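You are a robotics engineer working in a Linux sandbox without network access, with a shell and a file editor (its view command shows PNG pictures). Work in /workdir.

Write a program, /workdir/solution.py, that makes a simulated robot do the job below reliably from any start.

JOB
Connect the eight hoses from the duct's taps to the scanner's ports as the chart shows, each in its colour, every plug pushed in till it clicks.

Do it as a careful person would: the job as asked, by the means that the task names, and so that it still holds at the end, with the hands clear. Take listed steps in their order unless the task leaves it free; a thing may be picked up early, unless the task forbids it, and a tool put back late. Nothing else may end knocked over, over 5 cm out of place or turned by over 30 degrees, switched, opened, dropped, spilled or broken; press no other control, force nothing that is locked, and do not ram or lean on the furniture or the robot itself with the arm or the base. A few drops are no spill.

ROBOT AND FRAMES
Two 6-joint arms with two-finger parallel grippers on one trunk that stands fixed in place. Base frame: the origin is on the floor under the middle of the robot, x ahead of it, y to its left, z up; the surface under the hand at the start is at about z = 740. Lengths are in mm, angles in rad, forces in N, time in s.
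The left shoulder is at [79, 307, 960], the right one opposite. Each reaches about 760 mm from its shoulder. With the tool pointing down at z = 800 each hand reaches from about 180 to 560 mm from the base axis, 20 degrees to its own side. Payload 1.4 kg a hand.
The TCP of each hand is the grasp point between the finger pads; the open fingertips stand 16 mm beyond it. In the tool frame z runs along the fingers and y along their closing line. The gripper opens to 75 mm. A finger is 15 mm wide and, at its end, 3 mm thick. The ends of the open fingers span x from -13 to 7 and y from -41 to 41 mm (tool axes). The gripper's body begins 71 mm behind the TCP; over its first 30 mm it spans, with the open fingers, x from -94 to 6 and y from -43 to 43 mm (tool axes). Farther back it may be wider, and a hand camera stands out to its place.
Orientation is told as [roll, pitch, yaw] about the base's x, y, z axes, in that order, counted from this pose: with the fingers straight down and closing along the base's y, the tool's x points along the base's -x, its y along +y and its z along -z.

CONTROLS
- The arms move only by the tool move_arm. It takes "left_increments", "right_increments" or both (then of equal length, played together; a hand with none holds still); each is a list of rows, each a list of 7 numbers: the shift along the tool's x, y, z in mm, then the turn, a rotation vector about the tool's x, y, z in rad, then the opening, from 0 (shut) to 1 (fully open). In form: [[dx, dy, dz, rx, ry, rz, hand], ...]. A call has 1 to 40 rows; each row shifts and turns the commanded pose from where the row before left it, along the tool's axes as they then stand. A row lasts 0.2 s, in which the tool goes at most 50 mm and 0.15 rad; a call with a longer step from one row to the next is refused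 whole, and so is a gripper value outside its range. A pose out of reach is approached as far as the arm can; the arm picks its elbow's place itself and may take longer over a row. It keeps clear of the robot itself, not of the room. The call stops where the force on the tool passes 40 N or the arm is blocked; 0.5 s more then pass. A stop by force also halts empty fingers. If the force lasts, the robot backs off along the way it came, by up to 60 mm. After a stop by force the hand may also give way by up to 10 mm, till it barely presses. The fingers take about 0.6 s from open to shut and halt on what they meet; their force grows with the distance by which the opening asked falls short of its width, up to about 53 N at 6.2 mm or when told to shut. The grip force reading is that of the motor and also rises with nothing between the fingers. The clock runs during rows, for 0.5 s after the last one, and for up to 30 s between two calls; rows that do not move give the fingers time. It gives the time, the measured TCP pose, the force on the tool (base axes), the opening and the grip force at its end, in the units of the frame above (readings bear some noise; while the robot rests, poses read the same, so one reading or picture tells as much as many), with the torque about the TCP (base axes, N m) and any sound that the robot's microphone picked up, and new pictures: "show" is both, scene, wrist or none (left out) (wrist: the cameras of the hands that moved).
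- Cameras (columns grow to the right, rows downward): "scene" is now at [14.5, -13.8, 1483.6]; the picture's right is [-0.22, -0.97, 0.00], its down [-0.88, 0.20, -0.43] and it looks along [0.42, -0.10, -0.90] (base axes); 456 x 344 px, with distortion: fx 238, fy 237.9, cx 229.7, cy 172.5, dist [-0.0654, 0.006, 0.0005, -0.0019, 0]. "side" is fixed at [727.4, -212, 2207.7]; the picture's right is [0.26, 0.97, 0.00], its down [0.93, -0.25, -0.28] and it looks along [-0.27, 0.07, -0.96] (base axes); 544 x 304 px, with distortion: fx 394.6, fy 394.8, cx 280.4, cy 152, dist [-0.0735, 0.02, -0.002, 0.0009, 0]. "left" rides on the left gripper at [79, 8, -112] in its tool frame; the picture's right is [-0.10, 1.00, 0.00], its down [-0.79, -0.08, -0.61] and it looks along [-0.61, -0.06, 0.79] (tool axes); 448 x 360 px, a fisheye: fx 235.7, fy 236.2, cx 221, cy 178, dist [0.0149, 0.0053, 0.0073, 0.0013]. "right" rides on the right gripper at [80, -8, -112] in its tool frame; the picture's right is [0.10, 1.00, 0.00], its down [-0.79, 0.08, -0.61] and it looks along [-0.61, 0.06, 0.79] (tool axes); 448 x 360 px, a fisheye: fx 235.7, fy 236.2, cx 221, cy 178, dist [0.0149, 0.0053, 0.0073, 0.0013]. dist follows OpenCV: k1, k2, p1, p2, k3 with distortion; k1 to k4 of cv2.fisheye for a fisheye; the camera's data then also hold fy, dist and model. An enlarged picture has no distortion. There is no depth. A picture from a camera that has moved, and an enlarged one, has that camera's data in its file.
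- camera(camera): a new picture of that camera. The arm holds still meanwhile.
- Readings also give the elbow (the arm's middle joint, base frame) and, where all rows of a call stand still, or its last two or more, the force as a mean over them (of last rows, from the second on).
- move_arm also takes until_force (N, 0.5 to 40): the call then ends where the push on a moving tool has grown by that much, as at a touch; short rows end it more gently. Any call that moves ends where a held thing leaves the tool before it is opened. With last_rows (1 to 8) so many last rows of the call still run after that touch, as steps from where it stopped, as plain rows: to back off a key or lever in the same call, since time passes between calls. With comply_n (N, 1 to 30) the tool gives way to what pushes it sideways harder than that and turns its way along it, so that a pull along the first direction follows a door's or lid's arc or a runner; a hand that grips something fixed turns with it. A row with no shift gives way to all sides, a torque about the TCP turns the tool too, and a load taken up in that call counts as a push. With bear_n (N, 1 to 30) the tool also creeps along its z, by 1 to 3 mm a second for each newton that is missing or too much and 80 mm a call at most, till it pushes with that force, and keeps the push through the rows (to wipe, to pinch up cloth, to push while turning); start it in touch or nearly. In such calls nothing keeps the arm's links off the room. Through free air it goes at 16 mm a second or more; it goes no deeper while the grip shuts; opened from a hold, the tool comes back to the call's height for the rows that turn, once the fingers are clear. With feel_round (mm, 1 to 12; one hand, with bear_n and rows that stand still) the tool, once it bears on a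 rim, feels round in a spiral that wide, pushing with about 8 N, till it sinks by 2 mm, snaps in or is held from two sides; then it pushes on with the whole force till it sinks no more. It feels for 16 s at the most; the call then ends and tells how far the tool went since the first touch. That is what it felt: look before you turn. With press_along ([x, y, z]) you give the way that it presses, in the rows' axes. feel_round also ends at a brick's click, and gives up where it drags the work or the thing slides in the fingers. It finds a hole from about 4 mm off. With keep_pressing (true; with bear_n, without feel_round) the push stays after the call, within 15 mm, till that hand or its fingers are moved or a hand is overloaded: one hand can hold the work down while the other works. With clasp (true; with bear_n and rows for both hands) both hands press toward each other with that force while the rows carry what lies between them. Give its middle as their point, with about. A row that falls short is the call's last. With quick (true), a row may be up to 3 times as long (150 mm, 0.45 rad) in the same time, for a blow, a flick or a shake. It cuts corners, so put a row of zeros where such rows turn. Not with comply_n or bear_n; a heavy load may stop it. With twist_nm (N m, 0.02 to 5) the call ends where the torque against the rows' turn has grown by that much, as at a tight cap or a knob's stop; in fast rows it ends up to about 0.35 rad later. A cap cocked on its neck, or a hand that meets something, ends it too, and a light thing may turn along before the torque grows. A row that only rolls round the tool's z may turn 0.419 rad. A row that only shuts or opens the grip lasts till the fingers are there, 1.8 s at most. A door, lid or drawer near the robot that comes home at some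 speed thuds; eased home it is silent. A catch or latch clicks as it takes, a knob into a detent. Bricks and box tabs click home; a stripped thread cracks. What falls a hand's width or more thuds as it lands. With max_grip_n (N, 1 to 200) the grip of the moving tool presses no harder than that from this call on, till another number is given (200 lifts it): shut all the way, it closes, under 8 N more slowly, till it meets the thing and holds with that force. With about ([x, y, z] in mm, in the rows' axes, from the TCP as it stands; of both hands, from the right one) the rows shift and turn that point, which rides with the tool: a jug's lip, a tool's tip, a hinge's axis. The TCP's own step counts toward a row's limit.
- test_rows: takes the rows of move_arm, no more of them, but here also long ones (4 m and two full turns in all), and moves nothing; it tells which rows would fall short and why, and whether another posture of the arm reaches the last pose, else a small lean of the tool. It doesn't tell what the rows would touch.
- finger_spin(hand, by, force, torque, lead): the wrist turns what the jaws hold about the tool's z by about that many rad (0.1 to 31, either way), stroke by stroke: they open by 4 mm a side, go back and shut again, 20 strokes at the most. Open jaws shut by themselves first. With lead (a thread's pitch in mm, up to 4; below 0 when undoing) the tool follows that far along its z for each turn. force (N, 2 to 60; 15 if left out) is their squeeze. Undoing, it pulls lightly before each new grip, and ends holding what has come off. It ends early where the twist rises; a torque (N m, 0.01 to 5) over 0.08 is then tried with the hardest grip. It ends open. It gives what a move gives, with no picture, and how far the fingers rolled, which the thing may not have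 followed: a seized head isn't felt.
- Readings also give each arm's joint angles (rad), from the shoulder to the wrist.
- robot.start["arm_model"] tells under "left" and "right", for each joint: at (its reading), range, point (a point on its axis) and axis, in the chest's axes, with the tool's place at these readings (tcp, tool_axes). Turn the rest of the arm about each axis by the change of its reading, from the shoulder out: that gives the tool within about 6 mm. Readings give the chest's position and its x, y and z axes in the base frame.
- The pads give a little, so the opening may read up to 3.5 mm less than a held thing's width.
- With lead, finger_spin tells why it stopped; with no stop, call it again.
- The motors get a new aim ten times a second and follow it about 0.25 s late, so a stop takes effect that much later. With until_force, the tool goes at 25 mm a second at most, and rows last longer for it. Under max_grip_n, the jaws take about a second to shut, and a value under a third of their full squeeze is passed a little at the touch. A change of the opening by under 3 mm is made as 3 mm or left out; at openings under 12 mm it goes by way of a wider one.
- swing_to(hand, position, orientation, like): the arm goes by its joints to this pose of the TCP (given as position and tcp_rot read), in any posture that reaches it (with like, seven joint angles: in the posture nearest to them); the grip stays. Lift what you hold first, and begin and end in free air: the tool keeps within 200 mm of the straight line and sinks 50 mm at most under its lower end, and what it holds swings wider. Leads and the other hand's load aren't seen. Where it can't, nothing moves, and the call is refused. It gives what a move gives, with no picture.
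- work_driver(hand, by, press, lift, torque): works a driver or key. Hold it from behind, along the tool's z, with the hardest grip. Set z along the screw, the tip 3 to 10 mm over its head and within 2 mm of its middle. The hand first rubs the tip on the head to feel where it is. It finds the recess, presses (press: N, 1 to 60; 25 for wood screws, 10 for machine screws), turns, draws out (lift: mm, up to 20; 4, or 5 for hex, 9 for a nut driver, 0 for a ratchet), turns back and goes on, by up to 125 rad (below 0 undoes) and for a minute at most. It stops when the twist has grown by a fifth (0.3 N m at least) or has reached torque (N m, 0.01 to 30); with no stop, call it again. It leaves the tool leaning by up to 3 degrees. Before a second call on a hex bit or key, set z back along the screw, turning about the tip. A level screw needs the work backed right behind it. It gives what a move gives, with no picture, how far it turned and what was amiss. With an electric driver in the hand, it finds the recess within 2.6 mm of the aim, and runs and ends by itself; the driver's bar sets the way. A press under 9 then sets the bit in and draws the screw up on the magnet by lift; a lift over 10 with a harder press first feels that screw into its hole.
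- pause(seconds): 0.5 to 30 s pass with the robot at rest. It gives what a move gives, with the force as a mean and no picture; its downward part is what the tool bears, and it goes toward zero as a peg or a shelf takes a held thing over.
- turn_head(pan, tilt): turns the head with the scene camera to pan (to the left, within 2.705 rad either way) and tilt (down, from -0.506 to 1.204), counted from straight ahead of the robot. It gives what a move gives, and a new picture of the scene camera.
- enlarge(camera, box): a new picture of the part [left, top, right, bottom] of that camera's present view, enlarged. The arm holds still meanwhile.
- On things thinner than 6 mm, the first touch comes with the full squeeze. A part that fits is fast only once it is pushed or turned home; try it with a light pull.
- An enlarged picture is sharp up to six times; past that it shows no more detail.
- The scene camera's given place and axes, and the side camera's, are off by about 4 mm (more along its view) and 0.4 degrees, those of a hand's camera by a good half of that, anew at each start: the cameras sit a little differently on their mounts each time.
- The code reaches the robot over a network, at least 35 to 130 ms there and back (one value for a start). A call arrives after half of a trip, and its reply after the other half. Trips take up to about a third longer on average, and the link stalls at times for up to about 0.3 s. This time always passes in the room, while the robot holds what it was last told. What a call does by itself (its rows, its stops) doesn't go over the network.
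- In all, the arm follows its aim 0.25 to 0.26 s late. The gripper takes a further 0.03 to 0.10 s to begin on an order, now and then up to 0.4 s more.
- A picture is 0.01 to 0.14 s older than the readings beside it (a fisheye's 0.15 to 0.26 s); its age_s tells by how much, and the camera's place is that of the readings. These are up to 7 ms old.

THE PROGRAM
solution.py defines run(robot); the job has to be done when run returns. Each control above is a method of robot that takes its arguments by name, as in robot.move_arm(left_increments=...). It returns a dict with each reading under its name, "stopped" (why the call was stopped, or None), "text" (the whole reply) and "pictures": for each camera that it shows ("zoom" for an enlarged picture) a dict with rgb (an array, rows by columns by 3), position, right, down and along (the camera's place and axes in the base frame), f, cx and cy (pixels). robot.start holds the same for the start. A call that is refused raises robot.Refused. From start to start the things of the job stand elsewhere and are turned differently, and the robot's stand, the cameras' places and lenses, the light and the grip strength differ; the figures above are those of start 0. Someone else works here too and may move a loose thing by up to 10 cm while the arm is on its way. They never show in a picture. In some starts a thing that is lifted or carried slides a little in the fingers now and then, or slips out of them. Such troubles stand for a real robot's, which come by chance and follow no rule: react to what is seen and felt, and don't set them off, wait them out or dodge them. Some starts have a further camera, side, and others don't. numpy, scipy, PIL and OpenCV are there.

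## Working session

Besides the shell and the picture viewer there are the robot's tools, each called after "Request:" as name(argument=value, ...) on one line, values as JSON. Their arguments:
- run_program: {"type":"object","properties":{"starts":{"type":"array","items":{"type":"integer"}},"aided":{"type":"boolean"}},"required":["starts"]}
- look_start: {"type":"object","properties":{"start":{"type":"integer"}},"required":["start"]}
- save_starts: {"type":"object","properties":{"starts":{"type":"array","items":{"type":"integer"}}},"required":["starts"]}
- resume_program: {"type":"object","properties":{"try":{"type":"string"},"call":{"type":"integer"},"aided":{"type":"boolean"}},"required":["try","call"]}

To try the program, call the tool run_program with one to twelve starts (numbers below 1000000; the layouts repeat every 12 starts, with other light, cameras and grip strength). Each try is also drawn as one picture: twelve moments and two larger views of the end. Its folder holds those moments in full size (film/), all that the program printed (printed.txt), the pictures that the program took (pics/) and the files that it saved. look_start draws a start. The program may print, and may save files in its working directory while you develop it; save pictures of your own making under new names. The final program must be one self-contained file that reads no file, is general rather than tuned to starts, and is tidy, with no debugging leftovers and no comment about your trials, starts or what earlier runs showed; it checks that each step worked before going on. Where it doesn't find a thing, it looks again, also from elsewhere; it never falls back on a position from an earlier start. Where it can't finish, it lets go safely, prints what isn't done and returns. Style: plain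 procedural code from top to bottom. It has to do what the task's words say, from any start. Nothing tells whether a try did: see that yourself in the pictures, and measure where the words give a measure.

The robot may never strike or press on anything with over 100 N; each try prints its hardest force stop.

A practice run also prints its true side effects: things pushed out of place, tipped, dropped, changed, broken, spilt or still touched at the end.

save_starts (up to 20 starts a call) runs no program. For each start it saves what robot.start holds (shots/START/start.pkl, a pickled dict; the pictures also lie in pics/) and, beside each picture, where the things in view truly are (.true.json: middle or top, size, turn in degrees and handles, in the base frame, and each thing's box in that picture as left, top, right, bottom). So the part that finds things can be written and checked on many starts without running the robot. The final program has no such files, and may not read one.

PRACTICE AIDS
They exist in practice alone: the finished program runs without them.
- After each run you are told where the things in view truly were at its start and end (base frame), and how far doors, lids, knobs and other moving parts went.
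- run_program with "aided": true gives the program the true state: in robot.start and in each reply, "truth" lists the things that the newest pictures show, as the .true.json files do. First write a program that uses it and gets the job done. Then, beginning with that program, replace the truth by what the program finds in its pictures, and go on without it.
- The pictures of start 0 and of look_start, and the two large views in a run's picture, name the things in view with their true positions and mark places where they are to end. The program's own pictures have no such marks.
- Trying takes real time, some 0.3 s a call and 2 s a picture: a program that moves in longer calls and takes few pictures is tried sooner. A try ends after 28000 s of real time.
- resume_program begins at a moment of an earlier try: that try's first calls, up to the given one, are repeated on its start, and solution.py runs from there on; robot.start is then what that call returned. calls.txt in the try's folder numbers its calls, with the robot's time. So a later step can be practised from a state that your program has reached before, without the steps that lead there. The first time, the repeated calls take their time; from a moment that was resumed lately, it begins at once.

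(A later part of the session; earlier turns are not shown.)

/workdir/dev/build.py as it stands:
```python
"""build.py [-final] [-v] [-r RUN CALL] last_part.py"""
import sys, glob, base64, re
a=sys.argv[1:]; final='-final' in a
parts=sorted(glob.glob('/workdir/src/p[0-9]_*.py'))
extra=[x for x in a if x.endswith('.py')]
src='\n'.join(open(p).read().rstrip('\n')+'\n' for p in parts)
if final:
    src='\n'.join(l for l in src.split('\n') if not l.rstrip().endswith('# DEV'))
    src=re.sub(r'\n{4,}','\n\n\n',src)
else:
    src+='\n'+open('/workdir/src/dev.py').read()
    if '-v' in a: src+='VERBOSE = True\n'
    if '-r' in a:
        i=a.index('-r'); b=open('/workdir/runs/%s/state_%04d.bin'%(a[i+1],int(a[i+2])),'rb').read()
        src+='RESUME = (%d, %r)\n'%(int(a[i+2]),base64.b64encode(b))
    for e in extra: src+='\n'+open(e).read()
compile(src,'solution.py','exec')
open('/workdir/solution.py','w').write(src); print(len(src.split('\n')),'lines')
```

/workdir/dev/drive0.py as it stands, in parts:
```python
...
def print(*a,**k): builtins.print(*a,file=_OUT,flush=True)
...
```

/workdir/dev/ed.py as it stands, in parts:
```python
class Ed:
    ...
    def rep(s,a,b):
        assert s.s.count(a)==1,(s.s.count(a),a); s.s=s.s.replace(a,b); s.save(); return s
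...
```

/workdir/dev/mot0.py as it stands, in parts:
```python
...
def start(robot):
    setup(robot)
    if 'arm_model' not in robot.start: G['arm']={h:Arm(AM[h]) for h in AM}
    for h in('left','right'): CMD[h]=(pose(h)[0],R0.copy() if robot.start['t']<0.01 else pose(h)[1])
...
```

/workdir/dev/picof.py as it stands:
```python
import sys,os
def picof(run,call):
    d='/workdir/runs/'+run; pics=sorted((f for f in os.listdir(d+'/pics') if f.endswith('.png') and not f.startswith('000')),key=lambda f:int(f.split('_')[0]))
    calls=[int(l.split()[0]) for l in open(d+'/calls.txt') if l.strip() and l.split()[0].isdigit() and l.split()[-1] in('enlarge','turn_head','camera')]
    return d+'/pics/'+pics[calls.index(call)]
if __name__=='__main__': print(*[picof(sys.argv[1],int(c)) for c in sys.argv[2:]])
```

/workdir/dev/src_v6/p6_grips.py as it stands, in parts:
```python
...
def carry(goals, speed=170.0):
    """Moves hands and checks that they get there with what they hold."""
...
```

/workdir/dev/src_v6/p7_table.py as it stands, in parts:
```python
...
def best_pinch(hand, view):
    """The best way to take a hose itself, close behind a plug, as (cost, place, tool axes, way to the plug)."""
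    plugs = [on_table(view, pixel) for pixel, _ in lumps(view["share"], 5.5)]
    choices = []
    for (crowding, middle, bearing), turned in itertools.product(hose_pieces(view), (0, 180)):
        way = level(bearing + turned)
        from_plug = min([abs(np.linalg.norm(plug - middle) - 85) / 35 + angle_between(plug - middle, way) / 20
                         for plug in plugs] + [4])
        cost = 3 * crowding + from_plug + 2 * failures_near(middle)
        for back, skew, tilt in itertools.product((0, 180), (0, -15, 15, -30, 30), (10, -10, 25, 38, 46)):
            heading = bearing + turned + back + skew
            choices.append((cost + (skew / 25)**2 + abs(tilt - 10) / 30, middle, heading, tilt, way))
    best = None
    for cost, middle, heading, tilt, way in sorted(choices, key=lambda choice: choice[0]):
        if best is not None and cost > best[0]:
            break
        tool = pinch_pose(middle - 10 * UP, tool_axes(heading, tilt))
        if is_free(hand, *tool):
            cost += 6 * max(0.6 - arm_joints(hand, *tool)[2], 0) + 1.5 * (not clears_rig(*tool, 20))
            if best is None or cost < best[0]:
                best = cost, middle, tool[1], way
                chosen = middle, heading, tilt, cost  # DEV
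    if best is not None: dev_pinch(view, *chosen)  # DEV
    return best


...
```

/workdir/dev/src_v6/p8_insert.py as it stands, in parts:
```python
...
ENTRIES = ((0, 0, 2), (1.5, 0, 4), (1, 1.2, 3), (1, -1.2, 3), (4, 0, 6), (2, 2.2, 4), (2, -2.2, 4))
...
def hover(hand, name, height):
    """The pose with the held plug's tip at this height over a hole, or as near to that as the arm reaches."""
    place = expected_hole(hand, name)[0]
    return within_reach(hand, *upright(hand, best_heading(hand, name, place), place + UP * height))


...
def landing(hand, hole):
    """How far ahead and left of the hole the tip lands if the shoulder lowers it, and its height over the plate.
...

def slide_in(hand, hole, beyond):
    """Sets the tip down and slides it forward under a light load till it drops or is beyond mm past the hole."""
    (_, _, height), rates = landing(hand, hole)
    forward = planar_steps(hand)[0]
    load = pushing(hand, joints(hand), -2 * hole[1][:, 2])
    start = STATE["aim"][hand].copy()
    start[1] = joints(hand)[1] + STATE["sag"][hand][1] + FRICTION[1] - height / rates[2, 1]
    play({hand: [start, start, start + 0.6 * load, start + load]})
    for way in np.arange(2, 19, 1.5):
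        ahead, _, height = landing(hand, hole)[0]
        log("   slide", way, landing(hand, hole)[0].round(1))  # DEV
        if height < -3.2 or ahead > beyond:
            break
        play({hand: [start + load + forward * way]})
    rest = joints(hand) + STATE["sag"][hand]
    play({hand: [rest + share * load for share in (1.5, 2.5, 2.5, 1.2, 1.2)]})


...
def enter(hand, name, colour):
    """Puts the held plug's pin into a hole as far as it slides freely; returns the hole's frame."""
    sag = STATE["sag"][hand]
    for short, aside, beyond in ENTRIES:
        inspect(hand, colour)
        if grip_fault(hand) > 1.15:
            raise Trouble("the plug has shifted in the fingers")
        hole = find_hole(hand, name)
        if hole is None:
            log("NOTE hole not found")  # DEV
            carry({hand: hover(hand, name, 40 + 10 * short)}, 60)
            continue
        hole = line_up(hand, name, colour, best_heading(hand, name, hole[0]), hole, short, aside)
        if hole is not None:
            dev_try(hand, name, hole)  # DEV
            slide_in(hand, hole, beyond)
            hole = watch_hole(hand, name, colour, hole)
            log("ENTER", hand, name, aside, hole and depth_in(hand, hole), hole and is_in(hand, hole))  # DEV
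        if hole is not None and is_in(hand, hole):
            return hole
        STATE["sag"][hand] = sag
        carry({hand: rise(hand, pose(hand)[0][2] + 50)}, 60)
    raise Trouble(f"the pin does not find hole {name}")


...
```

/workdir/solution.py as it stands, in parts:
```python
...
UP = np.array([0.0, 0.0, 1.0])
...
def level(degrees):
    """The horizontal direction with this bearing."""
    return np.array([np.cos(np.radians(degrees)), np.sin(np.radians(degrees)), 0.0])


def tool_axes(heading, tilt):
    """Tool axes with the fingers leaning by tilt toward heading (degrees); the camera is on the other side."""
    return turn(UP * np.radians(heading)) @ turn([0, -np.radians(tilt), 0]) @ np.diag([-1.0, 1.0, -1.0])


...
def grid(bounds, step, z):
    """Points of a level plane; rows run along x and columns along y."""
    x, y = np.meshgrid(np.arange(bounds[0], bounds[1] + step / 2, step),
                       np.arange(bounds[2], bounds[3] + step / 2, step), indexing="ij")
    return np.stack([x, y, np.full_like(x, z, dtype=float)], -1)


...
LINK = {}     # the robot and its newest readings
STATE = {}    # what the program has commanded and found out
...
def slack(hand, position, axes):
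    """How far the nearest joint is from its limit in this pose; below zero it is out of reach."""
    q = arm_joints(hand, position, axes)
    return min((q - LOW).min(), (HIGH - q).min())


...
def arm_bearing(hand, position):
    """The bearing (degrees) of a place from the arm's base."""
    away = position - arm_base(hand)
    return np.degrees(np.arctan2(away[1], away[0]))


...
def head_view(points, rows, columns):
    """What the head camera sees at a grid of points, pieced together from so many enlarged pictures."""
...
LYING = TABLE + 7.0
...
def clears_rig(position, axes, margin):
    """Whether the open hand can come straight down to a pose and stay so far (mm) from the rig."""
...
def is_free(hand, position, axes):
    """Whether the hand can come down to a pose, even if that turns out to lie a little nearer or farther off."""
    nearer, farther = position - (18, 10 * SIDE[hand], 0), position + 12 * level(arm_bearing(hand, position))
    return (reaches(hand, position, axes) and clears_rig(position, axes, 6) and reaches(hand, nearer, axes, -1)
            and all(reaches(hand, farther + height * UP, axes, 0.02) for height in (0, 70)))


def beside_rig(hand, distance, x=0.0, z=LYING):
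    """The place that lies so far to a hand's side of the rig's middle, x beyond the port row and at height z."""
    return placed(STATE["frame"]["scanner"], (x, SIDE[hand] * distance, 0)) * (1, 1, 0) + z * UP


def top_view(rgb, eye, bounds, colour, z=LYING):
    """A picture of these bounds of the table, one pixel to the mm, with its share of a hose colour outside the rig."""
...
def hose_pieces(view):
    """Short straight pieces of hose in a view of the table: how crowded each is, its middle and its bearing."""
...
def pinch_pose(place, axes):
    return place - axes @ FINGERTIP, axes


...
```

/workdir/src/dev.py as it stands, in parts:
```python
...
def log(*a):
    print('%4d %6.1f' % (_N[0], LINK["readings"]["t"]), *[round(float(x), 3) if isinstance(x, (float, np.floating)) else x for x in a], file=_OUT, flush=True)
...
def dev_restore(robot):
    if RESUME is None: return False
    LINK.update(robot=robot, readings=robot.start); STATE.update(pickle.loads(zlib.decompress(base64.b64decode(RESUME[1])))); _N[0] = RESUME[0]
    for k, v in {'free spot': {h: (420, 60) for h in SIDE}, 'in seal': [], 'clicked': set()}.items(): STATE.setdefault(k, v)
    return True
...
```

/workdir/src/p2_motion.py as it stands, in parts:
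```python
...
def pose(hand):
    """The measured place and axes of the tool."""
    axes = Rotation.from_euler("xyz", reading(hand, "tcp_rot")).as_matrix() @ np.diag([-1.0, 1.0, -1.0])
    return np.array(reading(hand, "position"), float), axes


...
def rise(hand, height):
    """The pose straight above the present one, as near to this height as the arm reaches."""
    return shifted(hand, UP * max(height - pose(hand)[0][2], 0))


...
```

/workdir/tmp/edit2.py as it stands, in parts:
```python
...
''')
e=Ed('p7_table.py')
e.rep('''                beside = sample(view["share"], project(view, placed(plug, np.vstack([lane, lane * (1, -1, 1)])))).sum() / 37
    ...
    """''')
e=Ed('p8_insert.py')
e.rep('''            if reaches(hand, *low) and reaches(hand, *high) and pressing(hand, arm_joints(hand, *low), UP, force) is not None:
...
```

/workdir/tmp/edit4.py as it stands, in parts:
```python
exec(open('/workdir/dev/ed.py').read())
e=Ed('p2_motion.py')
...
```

View /workdir/tmp/m.png

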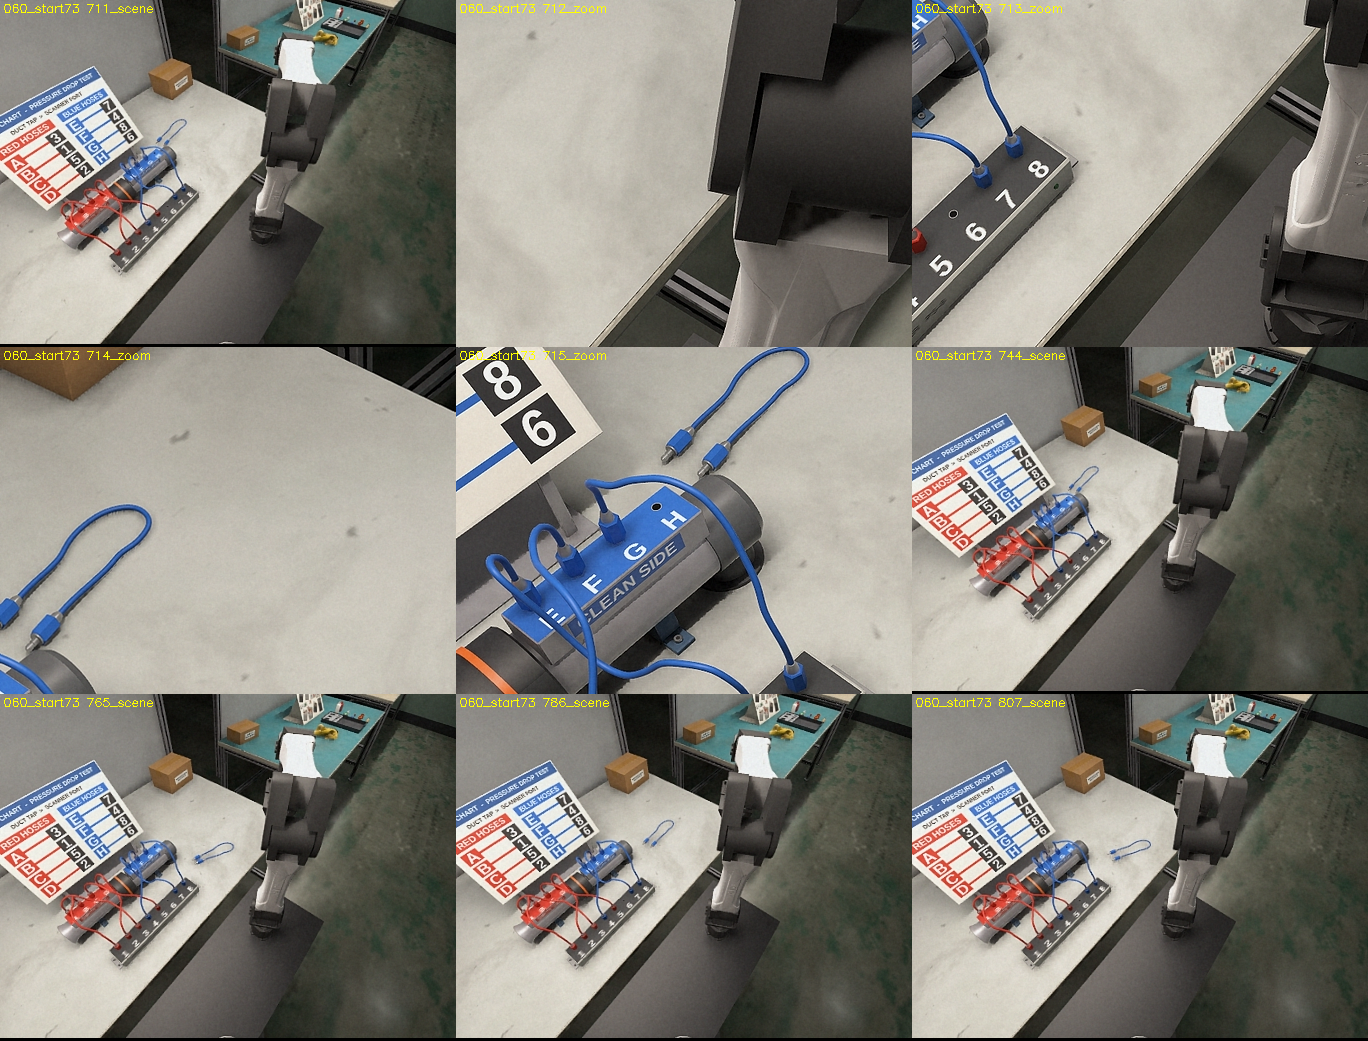

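```bash
cd /workdir; python3 dev/build.py >/dev/null; cp solution.py tmp/devbuild.py; cp dev/final_v6.py solution.py; cat > dev/far.py <<'E'
import os,sys,json,pickle,zlib,glob,time; os.chdir('/workdir/tmp'); sys.path.insert(0,'/workdir/dev')
from picof import picof
from PIL import Image
exec(open('/workdir/tmp/devbuild.py').read())
LINK['readings']={'t':0}
def load(run,call):
    f=picof(run,call); pic=json.load(open(f[:-3]+'json')); pic['rgb']=np.array(Image.open(f).convert('RGB')).astype(np.float32); pic['position']=np.array(pic['position']); return pic
def view_of(run,call,hand,colour):
    bounds=(150,790,*np.sort(np.round([beside_rig(hand,110)[1],beside_rig(hand,640)[1]])))
    it=iter(range(call+1,call+5)); globals()['close_up']=lambda *a:load(run,next(it))
    return top_view(head_view(grid(bounds,1,LYING),2,2),load(run,call)['position'],bounds,colour)
if __name__=='__main__':
    STATE.update(pickle.loads(zlib.decompress(open(sorted(glob.glob('/workdir/runs/059_start61/state_*.bin'))[-1],'rb').read())))
    print(STATE['frame']['scanner'][0],STATE['done']); STATE['failed at']=[]
    v=view_of('060_start73',661,'right','blue')
    for c,m,b in sorted(hose_pieces(v),key=lambda p:p[1][0]):
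        best=[]
        for back,skew,tilt in itertools.product((0,180),range(-45,46,15),(10,25,38,46,50)):
            tool=pinch_pose(m-10*UP,tool_axes(b+back+skew,tilt)); far=tool[0]+12*level(arm_bearing('right',tool[0]))
            if clears_rig(*tool,6):
                # spare reach in mm
                r=max([d for d in range(-60,80,2) if slack('right',tool[0]+d*level(arm_bearing('right',tool[0])),tool[1])>0.02],default=-99)
                r70=max([d for d in range(-60,80,2) if slack('right',tool[0]+70*UP+d*level(arm_bearing('right',tool[0])),tool[1])>0.02],default=-99)
                best.append((r,r70,skew,tilt,(b+back+skew)%360,bool(is_free('right',*tool))))
        print(m.round()[:2],b,round(float(c),2),max([x for x in best if abs(x[2])<=30 and x[3]<50],default=None),max(best,default=None))
E
python3 dev/far.py
```

```text
[ 389.16 -156.01  740.  ] [('D', '2', 'red'), ('C', '5', 'red'), ('B', '1', 'red'), ('A', '3', 'red'), ('E', '7', 'blue'), ('F', '4', 'blue'), ('G', '8', 'blue')]
[ 627. -403.] 0 0.46 None (-99, -99, -45, 38, np.int64(135), False)
[ 636. -404.] 0 0.28 None (36, 32, 45, 50, np.int64(45), True)
[ 645. -403.] 0 0.53 None (28, 24, 45, 50, np.int64(45), True)
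[ 646. -435.] 135 0.48 (-99, -99, 30, 46, np.int64(165), False) (-6, -14, 45, 25, np.int64(0), False)
[ 652. -442.] 120 0.31 (-99, -99, 30, 46, np.int64(150), False) (-99, -99, 45, 50, np.int64(165), False)
[ 658. -450.] 120 0.29 (-99, -99, 30, 46, np.int64(150), False) (-99, -99, 45, 50, np.int64(165), False)
[ 659. -464.] 90 0.39 (-99, -99, 30, 46, np.int64(120), False) (-14, -18, -45, 50, np.int64(45), False)
[ 660. -473.] 90 0.0 (-99, -99, 30, 46, np.int64(120), False) (-20, -24, -45, 50, np.int64(45), False)
[ 661. -482.] 90 0.0 (-99, -99, 30, 46, np.int64(120), False) (-26, -30, -45, 50, np.int64(45), False)
[ 662. -495.] 90 0.0 (-99, -99, 30, 46, np.int64(120), False) (-34, -38, -45, 50, np.int64(45), False)
[ 663. -508.] 90 0.0 (-42, -48, 15, 38, np.int64(285), False) (-42, -48, 15, 38, np.int64(285), False)
[ 665. -523.] 90 0.0 (-28, -34, 15, 46, np.int64(285), False) (-22, -26, 15, 50, np.int64(285), False)
[ 667. -532.] 90 0.0 (-24, -30, 30, 38, np.int64(300), False) (22, 18, 45, 46, np.int64(315), True)
[ 669. -567.] 90 0.0 (-10, -14, 30, 46, np.int64(300), False) (22, 20, 45, 50, np.int64(315), True)
[ 669. -557.] 90 0.0 (-8, -12, 30, 46, np.int64(300), False) (26, 24, 45, 50, np.int64(315), True)
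[ 669. -547.] 90 0.0 (-6, -10, 30, 46, np.int64(300), False) (28, 26, 45, 50, np.int64(315), True)
[ 671. -577.] 105 0.0 (4, 0, 30, 46, np.int64(315), False) (28, 26, 45, 50, np.int64(330), True)
[ 672. -586.] 120 0.42 (8, 6, 30, 46, np.int64(330), False) (22, 20, 30, 50, np.int64(330), True)
[ 679. -592.] 135 0.0 (0, -4, 15, 46, np.int64(330), False) (14, 12, 15, 50, np.int64(330), True)
[ 686. -598.] 150 0.12 (-10, -12, 0, 46, np.int64(330), False) (4, 4, 0, 50, np.int64(330), False)
[ 687. -427.] 135 0.47 (-99, -99, 0, 46, np.int64(135), False) (42, 38, 45, 46, np.int64(0), True)
[ 693. -434.] 120 0.34 (-99, -99, 30, 46, np.int64(150), False) (-99, -99, 45, 50, np.int64(165), False)
[ 695. -599.] 0 0.0 (-18, -20, -30, 46, np.int64(330), False) (-4, -6, -30, 50, np.int64(330), False)
[ 700. -442.] 120 0.33 (-99, -99, 30, 46, np.int64(150), False) (-99, -99, 45, 50, np.int64(165), False)
[ 701. -456.] 90 0.41 (-99, -99, 30, 46, np.int64(120), False) (-48, -52, -45, 50, np.int64(45), False)
[ 702. -465.] 90 0.01 (-99, -99, 30, 46, np.int64(120), False) (-52, -58, -45, 50, np.int64(45), False)
[ 703. -474.] 90 0.0 (-99, -99, 30, 46, np.int64(120), False) (-58, -99, -45, 50, np.int64(45), False)
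[ 704. -485.] 90 0.0 (-99, -99, 30, 46, np.int64(120), False) (-99, -99, 45, 50, np.int64(135), False)
[ 705. -596.] 30 0.0 (-38, -42, -30, 46, np.int64(0), False) (-14, -14, -45, 50, np.int64(345), False)
[ 706. -497.] 90 0.0 (-99, -99, 30, 46, np.int64(120), False) (-99, -99, 45, 50, np.int64(135), False)
[ 708. -508.] 105 0.0 (-12, -16, 30, 46, np.int64(315), False) (14, 12, 45, 50, np.int64(330), True)
[ 712. -590.] 45 0.0 (-99, -99, 30, 46, np.int64(255), False) (-28, -32, -45, 50, np.int64(0), False)
[ 712. -518.] 120 0.0 (-6, -10, 30, 46, np.int64(330), False) (12, 10, 45, 50, np.int64(345), False)
[ 716. -528.] 105 0.0 (-24, -28, 30, 46, np.int64(315), False) (2, 0, 45, 50, np.int64(330), False)
[ 717. -582.] 60 0.0 (-99, -99, 30, 46, np.int64(270), False) (-52, -56, -45, 50, np.int64(15), False)
[ 719. -538.] 105 0.0 (-30, -34, 30, 46, np.int64(315), False) (-4, -6, 45, 50, np.int64(330), False)
[ 720. -573.] 75 0.0 (-99, -99, 30, 46, np.int64(285), False) (-50, -54, 45, 50, np.int64(300), False)
[ 721. -564.] 90 0.0 (-60, -99, 30, 46, np.int64(300), False) (-26, -28, 45, 50, np.int64(315), False)
[ 721. -554.] 90 0.0 (-58, -99, 30, 46, np.int64(300), False) (-24, -26, 45, 50, np.int64(315), False)
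```

```bash
cd /workdir; cat > tmp/lat.py <<'E'
import glob,re,numpy as np
rows=[]
for f in sorted(glob.glob('/workdir/runs/05[49]_start*/out.txt')):
    s=int(f.split('start')[1].split('/')[0]); cur=None; w=None
    for l in open(f):
        t=l[12:]
        if t.startswith('TRY'): x=t.split(); cur=dict(s=s,n=int(l[:4]),hand=x[1],name=x[2],a=float(x[4]),l=float(x[6]),cam=float(x[12]),sl=[])
        elif cur and t.startswith('   slide'): cur['sl'].append(np.array(t.split('[')[1].split(']')[0].split(),float))
        elif cur and t.startswith('watch'): w=t.split()
        elif cur and t.startswith('ENTER'):
            cur['ok']=t.split()[-1]=='True'; cur['aside']=float(t.split()[3]); cur['seen']=float(w[8]); cur['seena']=float(w[6]); rows.append(cur); cur=None
print(len(rows),sum(r['ok'] for r in rows))
def at(r):
    sl=np.array(r['sl']); return sl[np.argmin(abs(sl[:,0]))][1]
for kind,sel in (('ports',lambda r:r['name'] in '12345678'),('taps',lambda r:r['name'] not in '12345678')):
    R=[r for r in rows if sel(r)]; L=np.array([abs(r['sl'][0][1]) for r in R]); ok=np.array([r['ok'] for r in R]); d=np.array([r['sl'][0][1]-r['l'] for r in R])
    print(kind,len(R),'shift sd',d.std().round(2),[(lo,int(((L>=lo)&(L<hi)).sum()),ok[(L>=lo)&(L<hi)].mean().round(2)) for lo,hi in ((0,.5),(.5,1),(1,1.5),(1.5,2),(2,2.5),(2.5,9))])
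for r in rows:
    if not r['ok'] and r['s']!=62: print(r['s'],r['n'],r['hand'],r['name'],'aside',r['aside'],'try',r['a'],r['l'],'first',r['sl'][0],'last',r['sl'][-1],len(r['sl']),'seen',r['seena'],r['seen'])
E
python3 tmp/lat.py
```

```text
464 401
ports 230 shift sd 0.8 [(0, 85, np.float64(0.98)), (0.5, 80, np.float64(0.9)), (1, 34, np.float64(0.65)), (1.5, 17, np.float64(0.71)), (2, 11, np.float64(0.45)), (2.5, 3, np.float64(0.0))]
taps 234 shift sd 0.85 [(0, 84, np.float64(0.89)), (0.5, 83, np.float64(0.89)), (1, 49, np.float64(0.88)), (1.5, 11, np.float64(0.82)), (2, 6, np.float64(0.83)), (2.5, 1, np.float64(1.0))]
48 376 r 3 aside 0.0 try -3.0 -0.1 first [-3.   0.5  0.1] last [ 2.2  0.8 -0.7] 7 seen -0.4 -0.3
48 658 r G aside 0.0 try -1.2 0.1 first [-3.5 -0.  -2. ] last [-0.2  1.2 -3.3] 9 seen 0.3 -0.4
48 676 r G aside 0.0 try -2.9 0.5 first [-2.7 -0.2 -0.8] last [ 4.3  1.5 -1.8] 12 seen 3.9 -0.7
48 699 r G aside 1.2 try -2.9 1.5 first [-3.3  0.8 -0.8] last [ 4.7  4.5 -2.2] 12 seen 3.0 1.9
48 761 r G aside 0.0 try -0.3 -0.2 first [-1.5  0.8 -1.1] last [ 2.5  1.6 -1.8] 7 seen 2.8 0.8
48 779 r G aside 0.0 try -2.6 -0.6 first [-3.7 -1.  -0.5] last [ 4.7  1.1 -1.5] 10 seen 4.4 -0.4
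48 800 r G aside 1.2 try -3.4 0.4 first [-3.1  0.7 -1. ] last [ 3.3  2.6 -2.1] 9 seen 3.0 0.4
48 820 r G aside -1.2 try -3.0 -0.5 first [-2.6 -0.6 -0.7] last [ 3.6  0.1 -1.3] 7 seen 4.1 -0.5
48 844 r G aside 0.0 try -4.4 0.3 first [-4.1  0.5 -1.2] last [ 5.   3.4 -2.4] 12 seen 7.2 1.7
48 866 r G aside 2.2 try -2.9 1.7 first [-3.3  1.4 -0.3] last [ 5.   3.9 -1.3] 10 seen 5.3 3.4
48 994 r H aside 0.0 try -0.9 0.3 first [-1.1  0.3 -0.9] last [ 2.9  1.3 -1.6] 6 seen 2.4 0.6
50 389 r 3 aside 0.0 try -3.4 0.2 first [-4.3  1.8  0.7] last [ 3.5  1.3 -0.4] 8 seen 2.7 0.1
50 408 r 3 aside 0.0 try -4.9 0.3 first [-3.6  1.3  0.8] last [ 5.6  2.1 -0.5] 9 seen 5.8 0.2
50 432 r 3 aside 1.2 try -2.8 0.4 first [-2.1  0.8  0.8] last [ 4.2  0.6 -0.1] 6 seen 2.8 -0.4
50 447 r 3 aside -1.2 try -3.2 -1.6 first [-2.9 -1.1  0.5] last [ 4.6 -0.7 -0.1] 9 seen 3.6 -1.7
50 473 r 3 aside 0.0 try -7.3 0.4 first [-7.7 -0.7  0.5] last [-4.  -1.5 -3.6] 7 seen -3.8 -3.1
50 491 r 3 aside 2.2 try -4.6 2.2 first [-2.9  1.8 -0.7] last [ 6.2  2.9 -1.5] 7 seen 5.0 1.3
50 509 r 3 aside -2.2 try -2.4 -2.4 first [-2.9 -3.6  0.6] last [ 4.4 -3.5 -0.3] 9 seen 3.5 -4.5
50 723 r F aside 0.0 try -0.6 0.5 first [-0.5  0.4 -0.5] last [ 2.9  0.3 -1. ] 5 seen 4.3 1.2
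52 438 l 7 aside 0.0 try -2.5 1.1 first [-7.   1.2 -2.2] last [ 1.   0.8 -4.3] 7 seen 0.9 0.0
53 1531 r H aside 0.0 try -0.3 0.7 first [ 0.   0.3 -0.7] last [ 2.8  0.8 -0.9] 6 seen 2.7 1.1
56 500 l 4 aside 0.0 try -2.3 0.2 first [-0.6 -0.2  1.6] last [ 0.5  0.  -3.2] 5 seen 0.7 0.3
56 516 l 4 aside 0.0 try -3.2 0.4 first [-2.7 -0.6 -0.7] last [ 0.7 -0.1 -3.3] 7 seen 1.7 0.2
57 425 r E aside 0.0 try 0.0 -0.5 first [ 0.2  0.7 -1. ] last [ 2.5  0.9 -1.2] 4 seen 1.7 -0.6
57 587 l 4 aside 0.0 try -3.2 -0.5 first [-1.6 -0.9 -0.1] last [ 2.6 -0.6 -0.4] 4 seen 2.7 0.1
58 51 l D aside 0.0 try -4.3 0.3 first [-6.3  1.1 -2.4] last [-5.8  1.4 -3.9] 2 seen -5.6 2.1
58 444 l 7 aside 0.0 try -3.9 0.5 first [-6.3 -1.3 -2.7] last [-2.9 -0.4 -3.5] 5 seen -3.1 -0.7
59 53 l D aside 0.0 try -1.0 0.3 first [-1.1  0.4 -1.6] last [ 2.3  0.5 -1.5] 4 seen 1.5 1.3
60 596 r G aside 0.0 try -1.9 -0.3 first [-1.1 -2.3 -2.8] last [-0.9 -2.  -3.7] 2 seen -1.4 -3.3
63 686 r H aside 0.0 try -0.7 0.7 first [-0.8 -0.5 -0.1] last [ 2.5 -0.  -0.5] 5 seen 2.6 -0.0
64 743 l 6 aside 0.0 try -3.2 0.1 first [-4.1 -0.9 -1.5] last [-0.6  0.1 -3.6] 5 seen -0.7 -0.0
65 1141 r H aside 0.0 try -1.0 0.3 first [-0.6  1.  -0.6] last [ 4.1  2.2 -0.7] 6 seen 4.4 2.2
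68 635 l 8 aside 0.0 try -2.4 -1.0 first [-4.3 -1.8  0.3] last [ 0.9 -0.2 -3.5] 6 seen 0.1 -0.0
69 447 r E aside 0.0 try 1.0 -0.4 first [ 0.9  0.6 -0.8] last [ 2.8  0.7 -1.4] 4 seen 2.2 -0.8
69 731 l 8 aside 0.0 try -4.0 0.6 first [-7.2 -0.7 -1.6] last [ 1.8 -0.5 -4.9] 8 seen 1.4 0.1
69 841 r H aside 0.0 try -0.5 0.3 first [-0.6 -1.2 -0.9] last [ 2.7  0.5 -1.2] 5 seen 1.8 -0.2
69 857 r H aside 0.0 try -1.0 -0.2 first [-0.9  0.2 -0.9] last [ 5.8  1.4 -1.4] 7 seen 5.0 0.6
69 890 l 6 aside 0.0 try -3.7 0.7 first [-3.4  1.1 -1. ] last [-0.2  0.3 -3.4] 5 seen 0.5 0.0
70 329 l A aside 0.0 try -0.8 0.4 first [-0.5  0.4 -0.2] last [ 3.9  0.7 -1.5] 6 seen 3.4 1.0
70 459 l 7 aside 0.0 try -1.3 0.3 first [-3.2 -1.  -2.3] last [-1.4 -1.2 -3.5] 3 seen -2.4 -1.0
70 677 l 8 aside 0.0 try -3.8 -0.4 first [-4.3 -0.4 -0.2] last [ 3.3 -1.2 -1.2] 8 seen 3.2 -0.6
71 754 l 6 aside 0.0 try -1.0 0.6 first [-0.8  0.5 -1.3] last [ 1.3 -0.4 -3.3] 2 seen 2.7 -0.3
```

```bash
cd /workdir; cat > tmp/edit5.py <<'E'
exec(open('/workdir/dev/ed.py').read())
e=Ed('p7_table.py')
e.rep('''        for back, skew, tilt in itertools.product((0, 180), (0, -15, 15, -30, 30), (10, -10, 25, 38, 46)):
''','''        for back, skew, tilt in itertools.product((0, 180), (0, -15, 15, -30, 30, -45, 45), (10, -10, 25, 38, 46)):
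''')
e=Ed('p8_insert.py')
e.rep('''def slide_in(hand, hole, beyond):
    """Sets the tip down and slides it forward under a light load till it drops or is beyond mm past the hole."""
''','''def slide_in(hand, hole, aside, beyond, steer):
    """Sets the tip down and slides it forward under a light load till it drops or is beyond mm past the hole.

    With steer, the wrist keeps the tip aside mm left of the hole's line against a hose that pushes the hand off.
    """
''')
e.rep('''        ahead, _, height = landing(hand, hole)[0]
        log("   slide", way, landing(hand, hole)[0].round(1))  # DEV
        if height < -3.2 or ahead > beyond:
            break
''','''        ahead, left, height = landing(hand, hole)[0]
        log("   slide", way, landing(hand, hole)[0].round(1))  # DEV
        if height < -3.2 or ahead > beyond:
            break
        if steer and abs(aside - left) > 0.9:
            start[4] += np.clip(aside - left, -1.8, 1.8) / rates[1, 4]
''')
e.rep('''    for short, aside, beyond in ENTRIES:
''','''    for tries, (short, aside, beyond) in enumerate(ENTRIES):
''')
e.rep('slide_in(hand, hole, beyond)\n            hole','slide_in(hand, hole, aside, beyond, steer=tries > 0)\n            hole')
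E
python3 tmp/edit5.py; ls runs/059_start62/state_0[2-9]*; cat > dev/e41.py <<'E'
def run(robot):
    dev_restore(robot)
    holes={"left":"B","right":"1"}
    for heights in ((130, 170), (55, 55)):
        carry({hand: hover(hand, name, height) for (hand, name), height in zip(holes.items(), heights)})
    enter("left","B","red")
    for k in range(4):
        try: enter("right","1","red")
        except Trouble as t: log("TROUBLE",t)
        carry({"right": rise("right", pose("right")[0][2] + 50)}, 60)
E
python3 dev/build.py -r 059_start62 373 dev/e41.py
```

```text
runs/059_start62/state_0250.bin
runs/059_start62/state_0359.bin
runs/059_start62/state_0373.bin
runs/059_start62/state_0547.bin
runs/059_start62/state_0618.bin
runs/059_start62/state_0802.bin
runs/059_start62/state_0846.bin
runs/059_start62/state_0884.bin
runs/059_start62/state_0917.bin
runs/059_start62/state_0931.bin
2025 lines
```

Request:
resume_program(try="059_start62", call=373)

```text
start 62: the program ran to its end; ended at 978 s after 461 calls; force stops 1, the hardest at 40 N; side effects: red test hose a is still touched; red test hose b is still touched; red test hose is still touched; picture: runs/062_start62/film.png
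truly, at the start (base frame, mm): red test hose middle [264.0, 233.0, 744.0]; red hose plug middle [202.0, 151.0, 747.0], turned 155.0 degrees; red hose plug middle [240.0, 133.0, 747.0], turned 155.0 degrees; red test hose middle [360.0, 273.0, 744.0]; red hose plug middle [290.0, 198.0, 747.0], turned 149.0 degrees; red hose plug middle [326.0, 176.0, 747.0], turned 149.0 degrees; red test hose middle [427.0, 160.0, 744.0]; red hose plug middle [362.0, 84.0, 747.0], turned 145.0 degrees; red hose plug middle [396.0, 60.0, 747.0], turned 145.0 degrees; red test hose middle [513.0, 234.0, 744.0]; red hose plug middle [455.0, 149.0, 747.0], turned 157.0 degrees; red hose plug middle [494.0, 133.0, 747.0], turned 157.0 degrees; blue test hose middle [208.0, -518.0, 745.0]; blue hose plug middle [209.0, -422.0, 749.0], turned -176.0 degrees; blue hose plug middle [272.0, -443.0, 752.0], turned 134.0 degrees; blue test hose middle [294.0, -470.0, 744.0]
truly, at the end (base frame, mm): red test hose middle [383.0, -72.0, 875.0]; red hose plug middle [287.0, -121.0, 790.0], turned -3.0 degrees; red hose plug middle [455.0, -5.0, 856.0], turned 58.0 degrees; red test hose middle [384.0, -38.0, 866.0]; red hose plug middle [288.0, 5.0, 790.0], turned -10.0 degrees; red hose plug middle [455.0, -45.0, 856.0], turned 39.0 degrees; red test hose middle [417.0, 164.0, 744.0]; red hose plug middle [362.0, 82.0, 747.0], turned 153.0 degrees; red hose plug middle [397.0, 60.0, 747.0], turned 153.0 degrees; red test hose middle [374.0, 37.0, 918.0]; red hose plug middle [455.0, 35.0, 865.0], turned 19.0 degrees; red hose plug middle [290.0, 53.0, 901.0], turned -60.0 degrees; blue test hose middle [208.0, -518.0, 745.0]; blue hose plug middle [209.0, -422.0, 749.0], turned -176.0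 degrees; blue hose plug middle [272.0, -443.0, 752.0], turned 134.0 degrees; blue test hose middle [294.0, -470.0, 744.0]
```

```bash
cd /workdir; cp dev/final_v6.py solution.py; grep -E "slide|TRY|ENTER|TROUBLE|held r|nudge" runs/062_start62/out.txt | cut -c1-130 | awk '/slide/{sub(/.*slide [0-9.]+ /,""); printf "%s",$0; s=1; next} {if(s)print ""; s=0; print}' | cut -c1-260 | head -90
```

```text
 382  551.9   nudge 4 5.6 got [ 1.9  1.4  5.3 -4.8  2.5 -0.8]
 383  551.9 TRY l B ahead -0.8 left -0.2 h 5.0 skew -12 cam 46
[-1.   0.1 -0.9][-0.9  0.1 -0.9][-0.8  0.2 -0.9][ 1.7 -0.3 -3.5]
 389  557.4 ENTER left B 0 3.15 True
 390  557.4 held r [289.  70. 885.] pin 7.4 y -0.5 dep 5.6 th 58.1 side -0.5 roll -10 mis 0.05 q 0.00 w 14.4
 397  565.2 TRY r 1 ahead -1.5 left 0.1 h 7.4 skew 0 cam 18
[-0.8  1.2 -0.2][-0.2  1.1 -0.7][ 0.2  0.8 -0.8][ 1.1  0.6 -0.8][ 2.6  0.7 -1.1]
 404  571.5 ENTER right 1 0 -1.07 False
 406  573.7 held r [282.  68. 873.] pin 7.4 y -0.8 dep 5.3 th 58.6 side 0.1 roll -12 mis 0.04 q 0.00 w 14.4
 414  582.1   nudge 4 -8.3 got [  4.7   0.9  -3.2   4.7 -12.8   0.4]
 416  583.3   nudge 4 -6.3 got [-0.1  1.7 -0.6 -0.9 -4.2 -2.7]
 417  583.3 TRY r 1 ahead -4.7 left 0.9 h 3.9 skew -1 cam 16
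[-4.4  1.4 -1.3][-3.9 -0.3 -2.2][-3.5 -0.1 -2.7][-3.7 -0.1 -2.9][-3.1 -1.2 -3.3]
 424  589.5 ENTER right 1 0 2.682 True
 426  591.7 held r [280.  62. 868.] pin 7.3 y -0.9 dep 5.8 th 57.9 side -0.2 roll -15 mis 0.05 q 0.00 w 14.4
 433  598.3 TRY r 1 ahead -0.5 left -0.4 h 9.9 skew 4 cam 21
[0.  0.  1.2][ 0.8 -0.3  0.6][ 2.8 -0.3  0.4]
 438  603.1 ENTER right 1 0 -1.251 False
 440  605.4 held r [283.  69. 874.] pin 7.6 y -0.8 dep 5.7 th 58.0 side 0.4 roll -16 mis 0.05 q 0.00 w 14.4
 447  613.0 TRY r 1 ahead -2.7 left -0.3 h 7.7 skew 0 cam 18
[-3.   2.3  0. ][-2.9  1.8 -0.2][-2.9  0.6 -0.2][-2.1  0.3 -0.5][-1.1  0.7 -0.3][-0.7  1.1 -0.4][-0.2 -0.4 -0.7][-0.1 -0.4 -1. ][ 2.3  0.  -1. ][ 3.3 -0.1 -1.1][ 4.2 -0.2 -1.4]
 460  623.9 ENTER right 1 0 -1.339 False
 462  626.1 held r [283.  70. 875.] pin 7.2 y -0.5 dep 4.9 th 59.4 side -0.9 roll -17 mis 0.04 q 0.00 w 14.0
 469  633.5 TRY r 1 ahead -3.1 left 0.5 h 6.7 skew -1 cam 13
[-2.9  2.4  0.1][-2.6  1.4  0.1][-2.1  1.5 -0.2][-1.6  1.3 -0.1][-0.3  1.1 -0.5][ 0.1  1.3 -0.5][ 1.   0.7 -0.7][ 2.3  0.4 -0.8][ 3.6  0.5 -0.7]
 480  643.0 ENTER right 1 1.2 -1.334 False
 482  645.3 held r [283.  71. 874.] pin 7.0 y -0.7 dep 2.7 th 59.7 side 0.1 roll 27 mis 0.04 q 0.00 w 13.2
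 490  653.5   nudge 4 -13.2 got [  1.    0.8  -2.6   2.1 -11.   -4.3]
 492  654.7   nudge 4 -8.5 got [ 0.1  0.3 -1.4  3.3 -3.9 -0.6]
 494  655.9   nudge 4 -7.1 got [-1.1 -1.4  0.8  0.6 -0.8 -0.4]
 496  657.1   nudge 4 -6.2 got [  4.9   0.3  -0.8   1.  -13.9  -0. ]
 497  657.1 TRY r 1 ahead -3.7 left -1.0 h 6.5 skew -1 cam 13
[-1.4 -2.7  1.8][-1.3 -1.3  1.6][ 0.5 -1.4  0.6][ 1.6 -1.6 -0.1][ 3.  -1.5 -0.7]
 504  663.3 ENTER right 1 -1.2 -1.237 False
 506  665.5 held r [285.  69. 875.] pin 6.6 y -0.1 dep 2.5 th 60.0 side -0.7 roll 30 mis 0.04 q 0.00 w 13.0
 514  674.0   nudge 4 -15.7 got [ -0.4  -0.9  -3.8  12.1 -11.8  -2.6]
 515  674.0 TRY r 1 ahead -7.4 left 0.8 h 3.2 skew -0 cam 12
[-7.7  1.5 -0.5][-7.1  1.3 -0.7][-5.6  0.1 -1.5][-5.1  0.2 -1.7][-3.9 -1.1 -2.2][-3.7 -0.6 -2.9][-3.5 -0.8 -3.3]
 524  681.7 ENTER right 1 0 2.226 False
 526  683.9 held r [281.  63. 871.] pin 6.7 y -0.5 dep 2.7 th 59.8 side -0.6 roll -30 mis 0.03 q 0.00 w 12.8
 534  692.5   nudge 4 10.1 got [ 0.6  0.4  2.2 -1.  11.8 -1.7]
 535  692.5 TRY r 1 ahead -5.0 left 2.7 h 4.4 skew -1 cam 10
[-5.4  3.7 -0.2][-5.5  2.7 -0.2][-4.9  3.  -0.3][-3.2  3.2 -0.5][-2.5  3.2 -0.6][-1.2  2.5 -0.7][-0.5  2.7 -0.8][ 1.   2.7 -0.8][ 2.3  2.5 -1.2][ 3.1  2.3 -1.2][ 4.8  2.3 -1.2]
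 548  703.3 ENTER right 1 2.2 -1.372 False
 550  705.5 held r [284.  74. 875.] pin 6.8 y -0.6 dep 3.0 th 59.9 side -0.1 roll 30 mis 0.04 q 0.00 w 12.8
 556  713.0   nudge 4 -6.4 got [ 0.1 -0.2  1.  -0.7 -5.8 -1.3]
 557  713.0 TRY r 1 ahead -4.6 left -1.5 h 9.2 skew 1 cam 14
[-3.7 -1.8  5.5][-3.6 -2.   5.3][-3.1 -2.3  5.2][-2.  -2.3  4.9][ 0.1 -2.9  3.9][ 1.7 -2.8  3.2][ 2.9 -3.2  2.3][ 3.6 -2.7  1.5][ 5.1 -3.5  0.5]
 568  722.3 ENTER right 1 -2.2 -1.405 False
 569  724.5 TROUBLE the pin does not find hole 1
 571  726.4 held r [289.  70. 925.] pin 7.0 y -0.6 dep 2.8 th 60.9 side -0.6 roll -29 mis 0.04 q 0.00 w 12.8
 574  731.0 held r [285.  71. 869.] pin 6.9 y -0.3 dep 2.9 th 60.2 side -0.6 roll -29 mis 0.03 q 0.00 w 12.8
 580  738.5   nudge 4 14.7 got [  0.9   4.2   3.6 -10.2  13.    0.7]
 581  738.5 TRY r 1 ahead -4.5 left -0.0 h 6.8 skew 2 cam 12
[-4.1  2.3 -0.2][-4.2  1.1 -0.5][-3.9  1.  -0.8][-3.5  0.5 -1.1][-3.3  0.4 -1.3][-3.3  0.3 -1.3][-3.1  0.6 -1.5][-3.   0.2 -1.5][-2.9  0.2 -1.3][-2.8 -0.1 -1.5][-2.6  0.4 -1.4][-2.5  0.2 -1.6]
 596  750.9 ENTER right 1 0 1.434 False
 598  753.1 held r [281.  64. 875.] pin 6.8 y -0.7 dep 2.6 th 61.3 side 0.3 roll 28 mis 0.03 q 0.00 w 12.8
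 604  760.0   nudge 4 17.5 got [  4.1   5.1   3.1 -13.7  19.   -0.5]
 606  761.2   nudge 4 -11.9 got [ -0.2   0.5  -1.3   1.2 -14.6  -1.1]
 607  761.2 TRY r 1 ahead -3.2 left 0.8 h 6.1 skew -0 cam 8
[-3.5  1.   0.1][-3.3  1.6  0. ][-2.7  1.6 -0.3][-1.2  1.6 -0.2][ 0.1  1.7 -0.5][ 0.8  1.7 -0.5][ 2.6  1.5 -0.7][ 3.7  1.6 -0.5]
 617  770.0 ENTER right 1 1.2 -1.206 False
 619  772.2 held r [283.  71. 878.] pin 6.7 y -0.6 dep 2.5 th 61.8 side 0.2 roll 28 mis 0.04 q 0.00 w 12.8
 624  777.6 TRY r 1 ahead -3.7 left -0.8 h 6.8 skew 3 cam 7
[-2.1 -0.7  2.8][-1.6 -1.2  2.3][-1.7 -1.5  2.5][-0.2 -1.2  1.8][ 1.  -1.2  1.3][ 2.  -1.1  0.7][ 3.2 -1.3  0.1]
 633  785.4 ENTER right 1 -1.2 -1.131 False
 635  787.6 held r [285.  69. 879.] pin 6.6 y -0.6 dep 2.8 th 61.5 side -0.0 roll 29 mis 0.04 q 0.00 w 12.8
 641  794.2   nudge 4 9.8 got [ 4.7  5.3 -0.3 -7.2  6.5 -0.9]
 643  795.5   nudge 4 -5.7 got [-0.  -2.7  1.1  1.8 -9.  -0. ]
 644  795.5 TRY r 1 ahead -6.6 left -0.2 h 5.9 skew 0 cam 7
[-6.3  0.8 -0.2][-5.1 -0.  -1. ][-4.7  0.2 -1.3][-4.   0.2 -1.9][-3.9  0.3 -2.4][-3.6 -0.1 -2.9][-3.4 -0.4 -3.2]
 653  803.5 ENTER right 1 0 2.199 False
 655  805.7 held r [278.  63. 875.] pin 6.7 y -0.4 dep 2.3 th 61.7 side 0.0 roll 29 mis 0.04 q 0.00 w 12.8
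 661  813.4   nudge 4 16.5 got [-1.   1.   2.  -3.1 17.7  1.6]
 662  813.4 TRY r 1 ahead -4.2 left 1.6 h 7.1 skew 4 cam 8
[-3.5  2.4  0.7][-3.4  2.2  0.4][-2.7  2.3  0.1][-2.3  2.3 -0. ][-1.5  2.7 -0.3][-1.   2.2 -0.4][-0.6  2.2 -0.5][-0.1  2.5 -0.4][ 2.   3.3 -0.7][ 3.6  1.9 -0.9][ 5.2  2.  -1. ]
 675  824.2 ENTER right 1 2.2 -1.284 False
 677  826.4 held r [283.  72. 877.] pin 6.8 y -0.5 dep 2.4 th 61.8 side -0.8 roll -29 mis 0.04 q 0.00 w 12.8
 683  833.4   nudge 4 -4.9 got [-0.5 -0.1  0.2 -0.1  0.4  0.2]
 685  834.6   nudge 4 -5.0 got [ 2.2  4.2  0.5 -7.4 -9.3  0.5]
 686  834.6 TRY r 1 ahead -5.1 left -2.2 h 6.2 skew 1 cam 7
[-4.3 -2.5  2.5][-3.4 -3.2  1.6][-2.8 -2.6  1.6][-2.  -2.8  1.2][-0.8 -2.3  0.4][-0.1 -2.9  0.1][ 1.  -2.5 -0.6][ 1.7 -2.7 -0.8][ 2.9 -2.1 -0.9][ 3.6 -2.4 -1. ][ 4.6 -2.1 -1.1]
 699  845.4 ENTER right 1 -2.2 -1.161 False
 700  847.6 TROUBLE the pin does not find hole 1
 702  849.6 held r [286.  67. 927.] pin 6.8 y -0.4 dep 2.3 th 61.8 side -0.9 roll -29 mis 0.04 q 0.00 w 12.8
 705  854.1 held r [286.  69. 870.] pin 6.5 y -0.4 dep 2.6 th 61.4 side -0.5 roll -30 mis 0.03 q 0.00 w 12.8
 710  859.9 TRY r 1 ahead -5.0 left -0.7 h 7.1 skew 1 cam 9
[-4.5 -0.2  0.8][-4.6 -0.6  0.6][-3.4 -0.5  0.5][-2.4 -0.2 -0.1][-2.  -0.1 -0.1][-1.5 -0.5 -0.3][-0.4 -0.4 -0.7][ 0.2 -0.2 -0.3][ 2.7 -0.  -0.5][ 3.9 -0.6 -0.7][ 7.2 -0.  -0.7]
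 723  870.9 ENTER right 1 0 -1.275 False
 725  873.2 held r [284.  73. 878.] pin 6.7 y -0.7 dep 2.3 th 61.8 side -0.1 roll 29 mis 0.04 q 0.00 w 12.8
```

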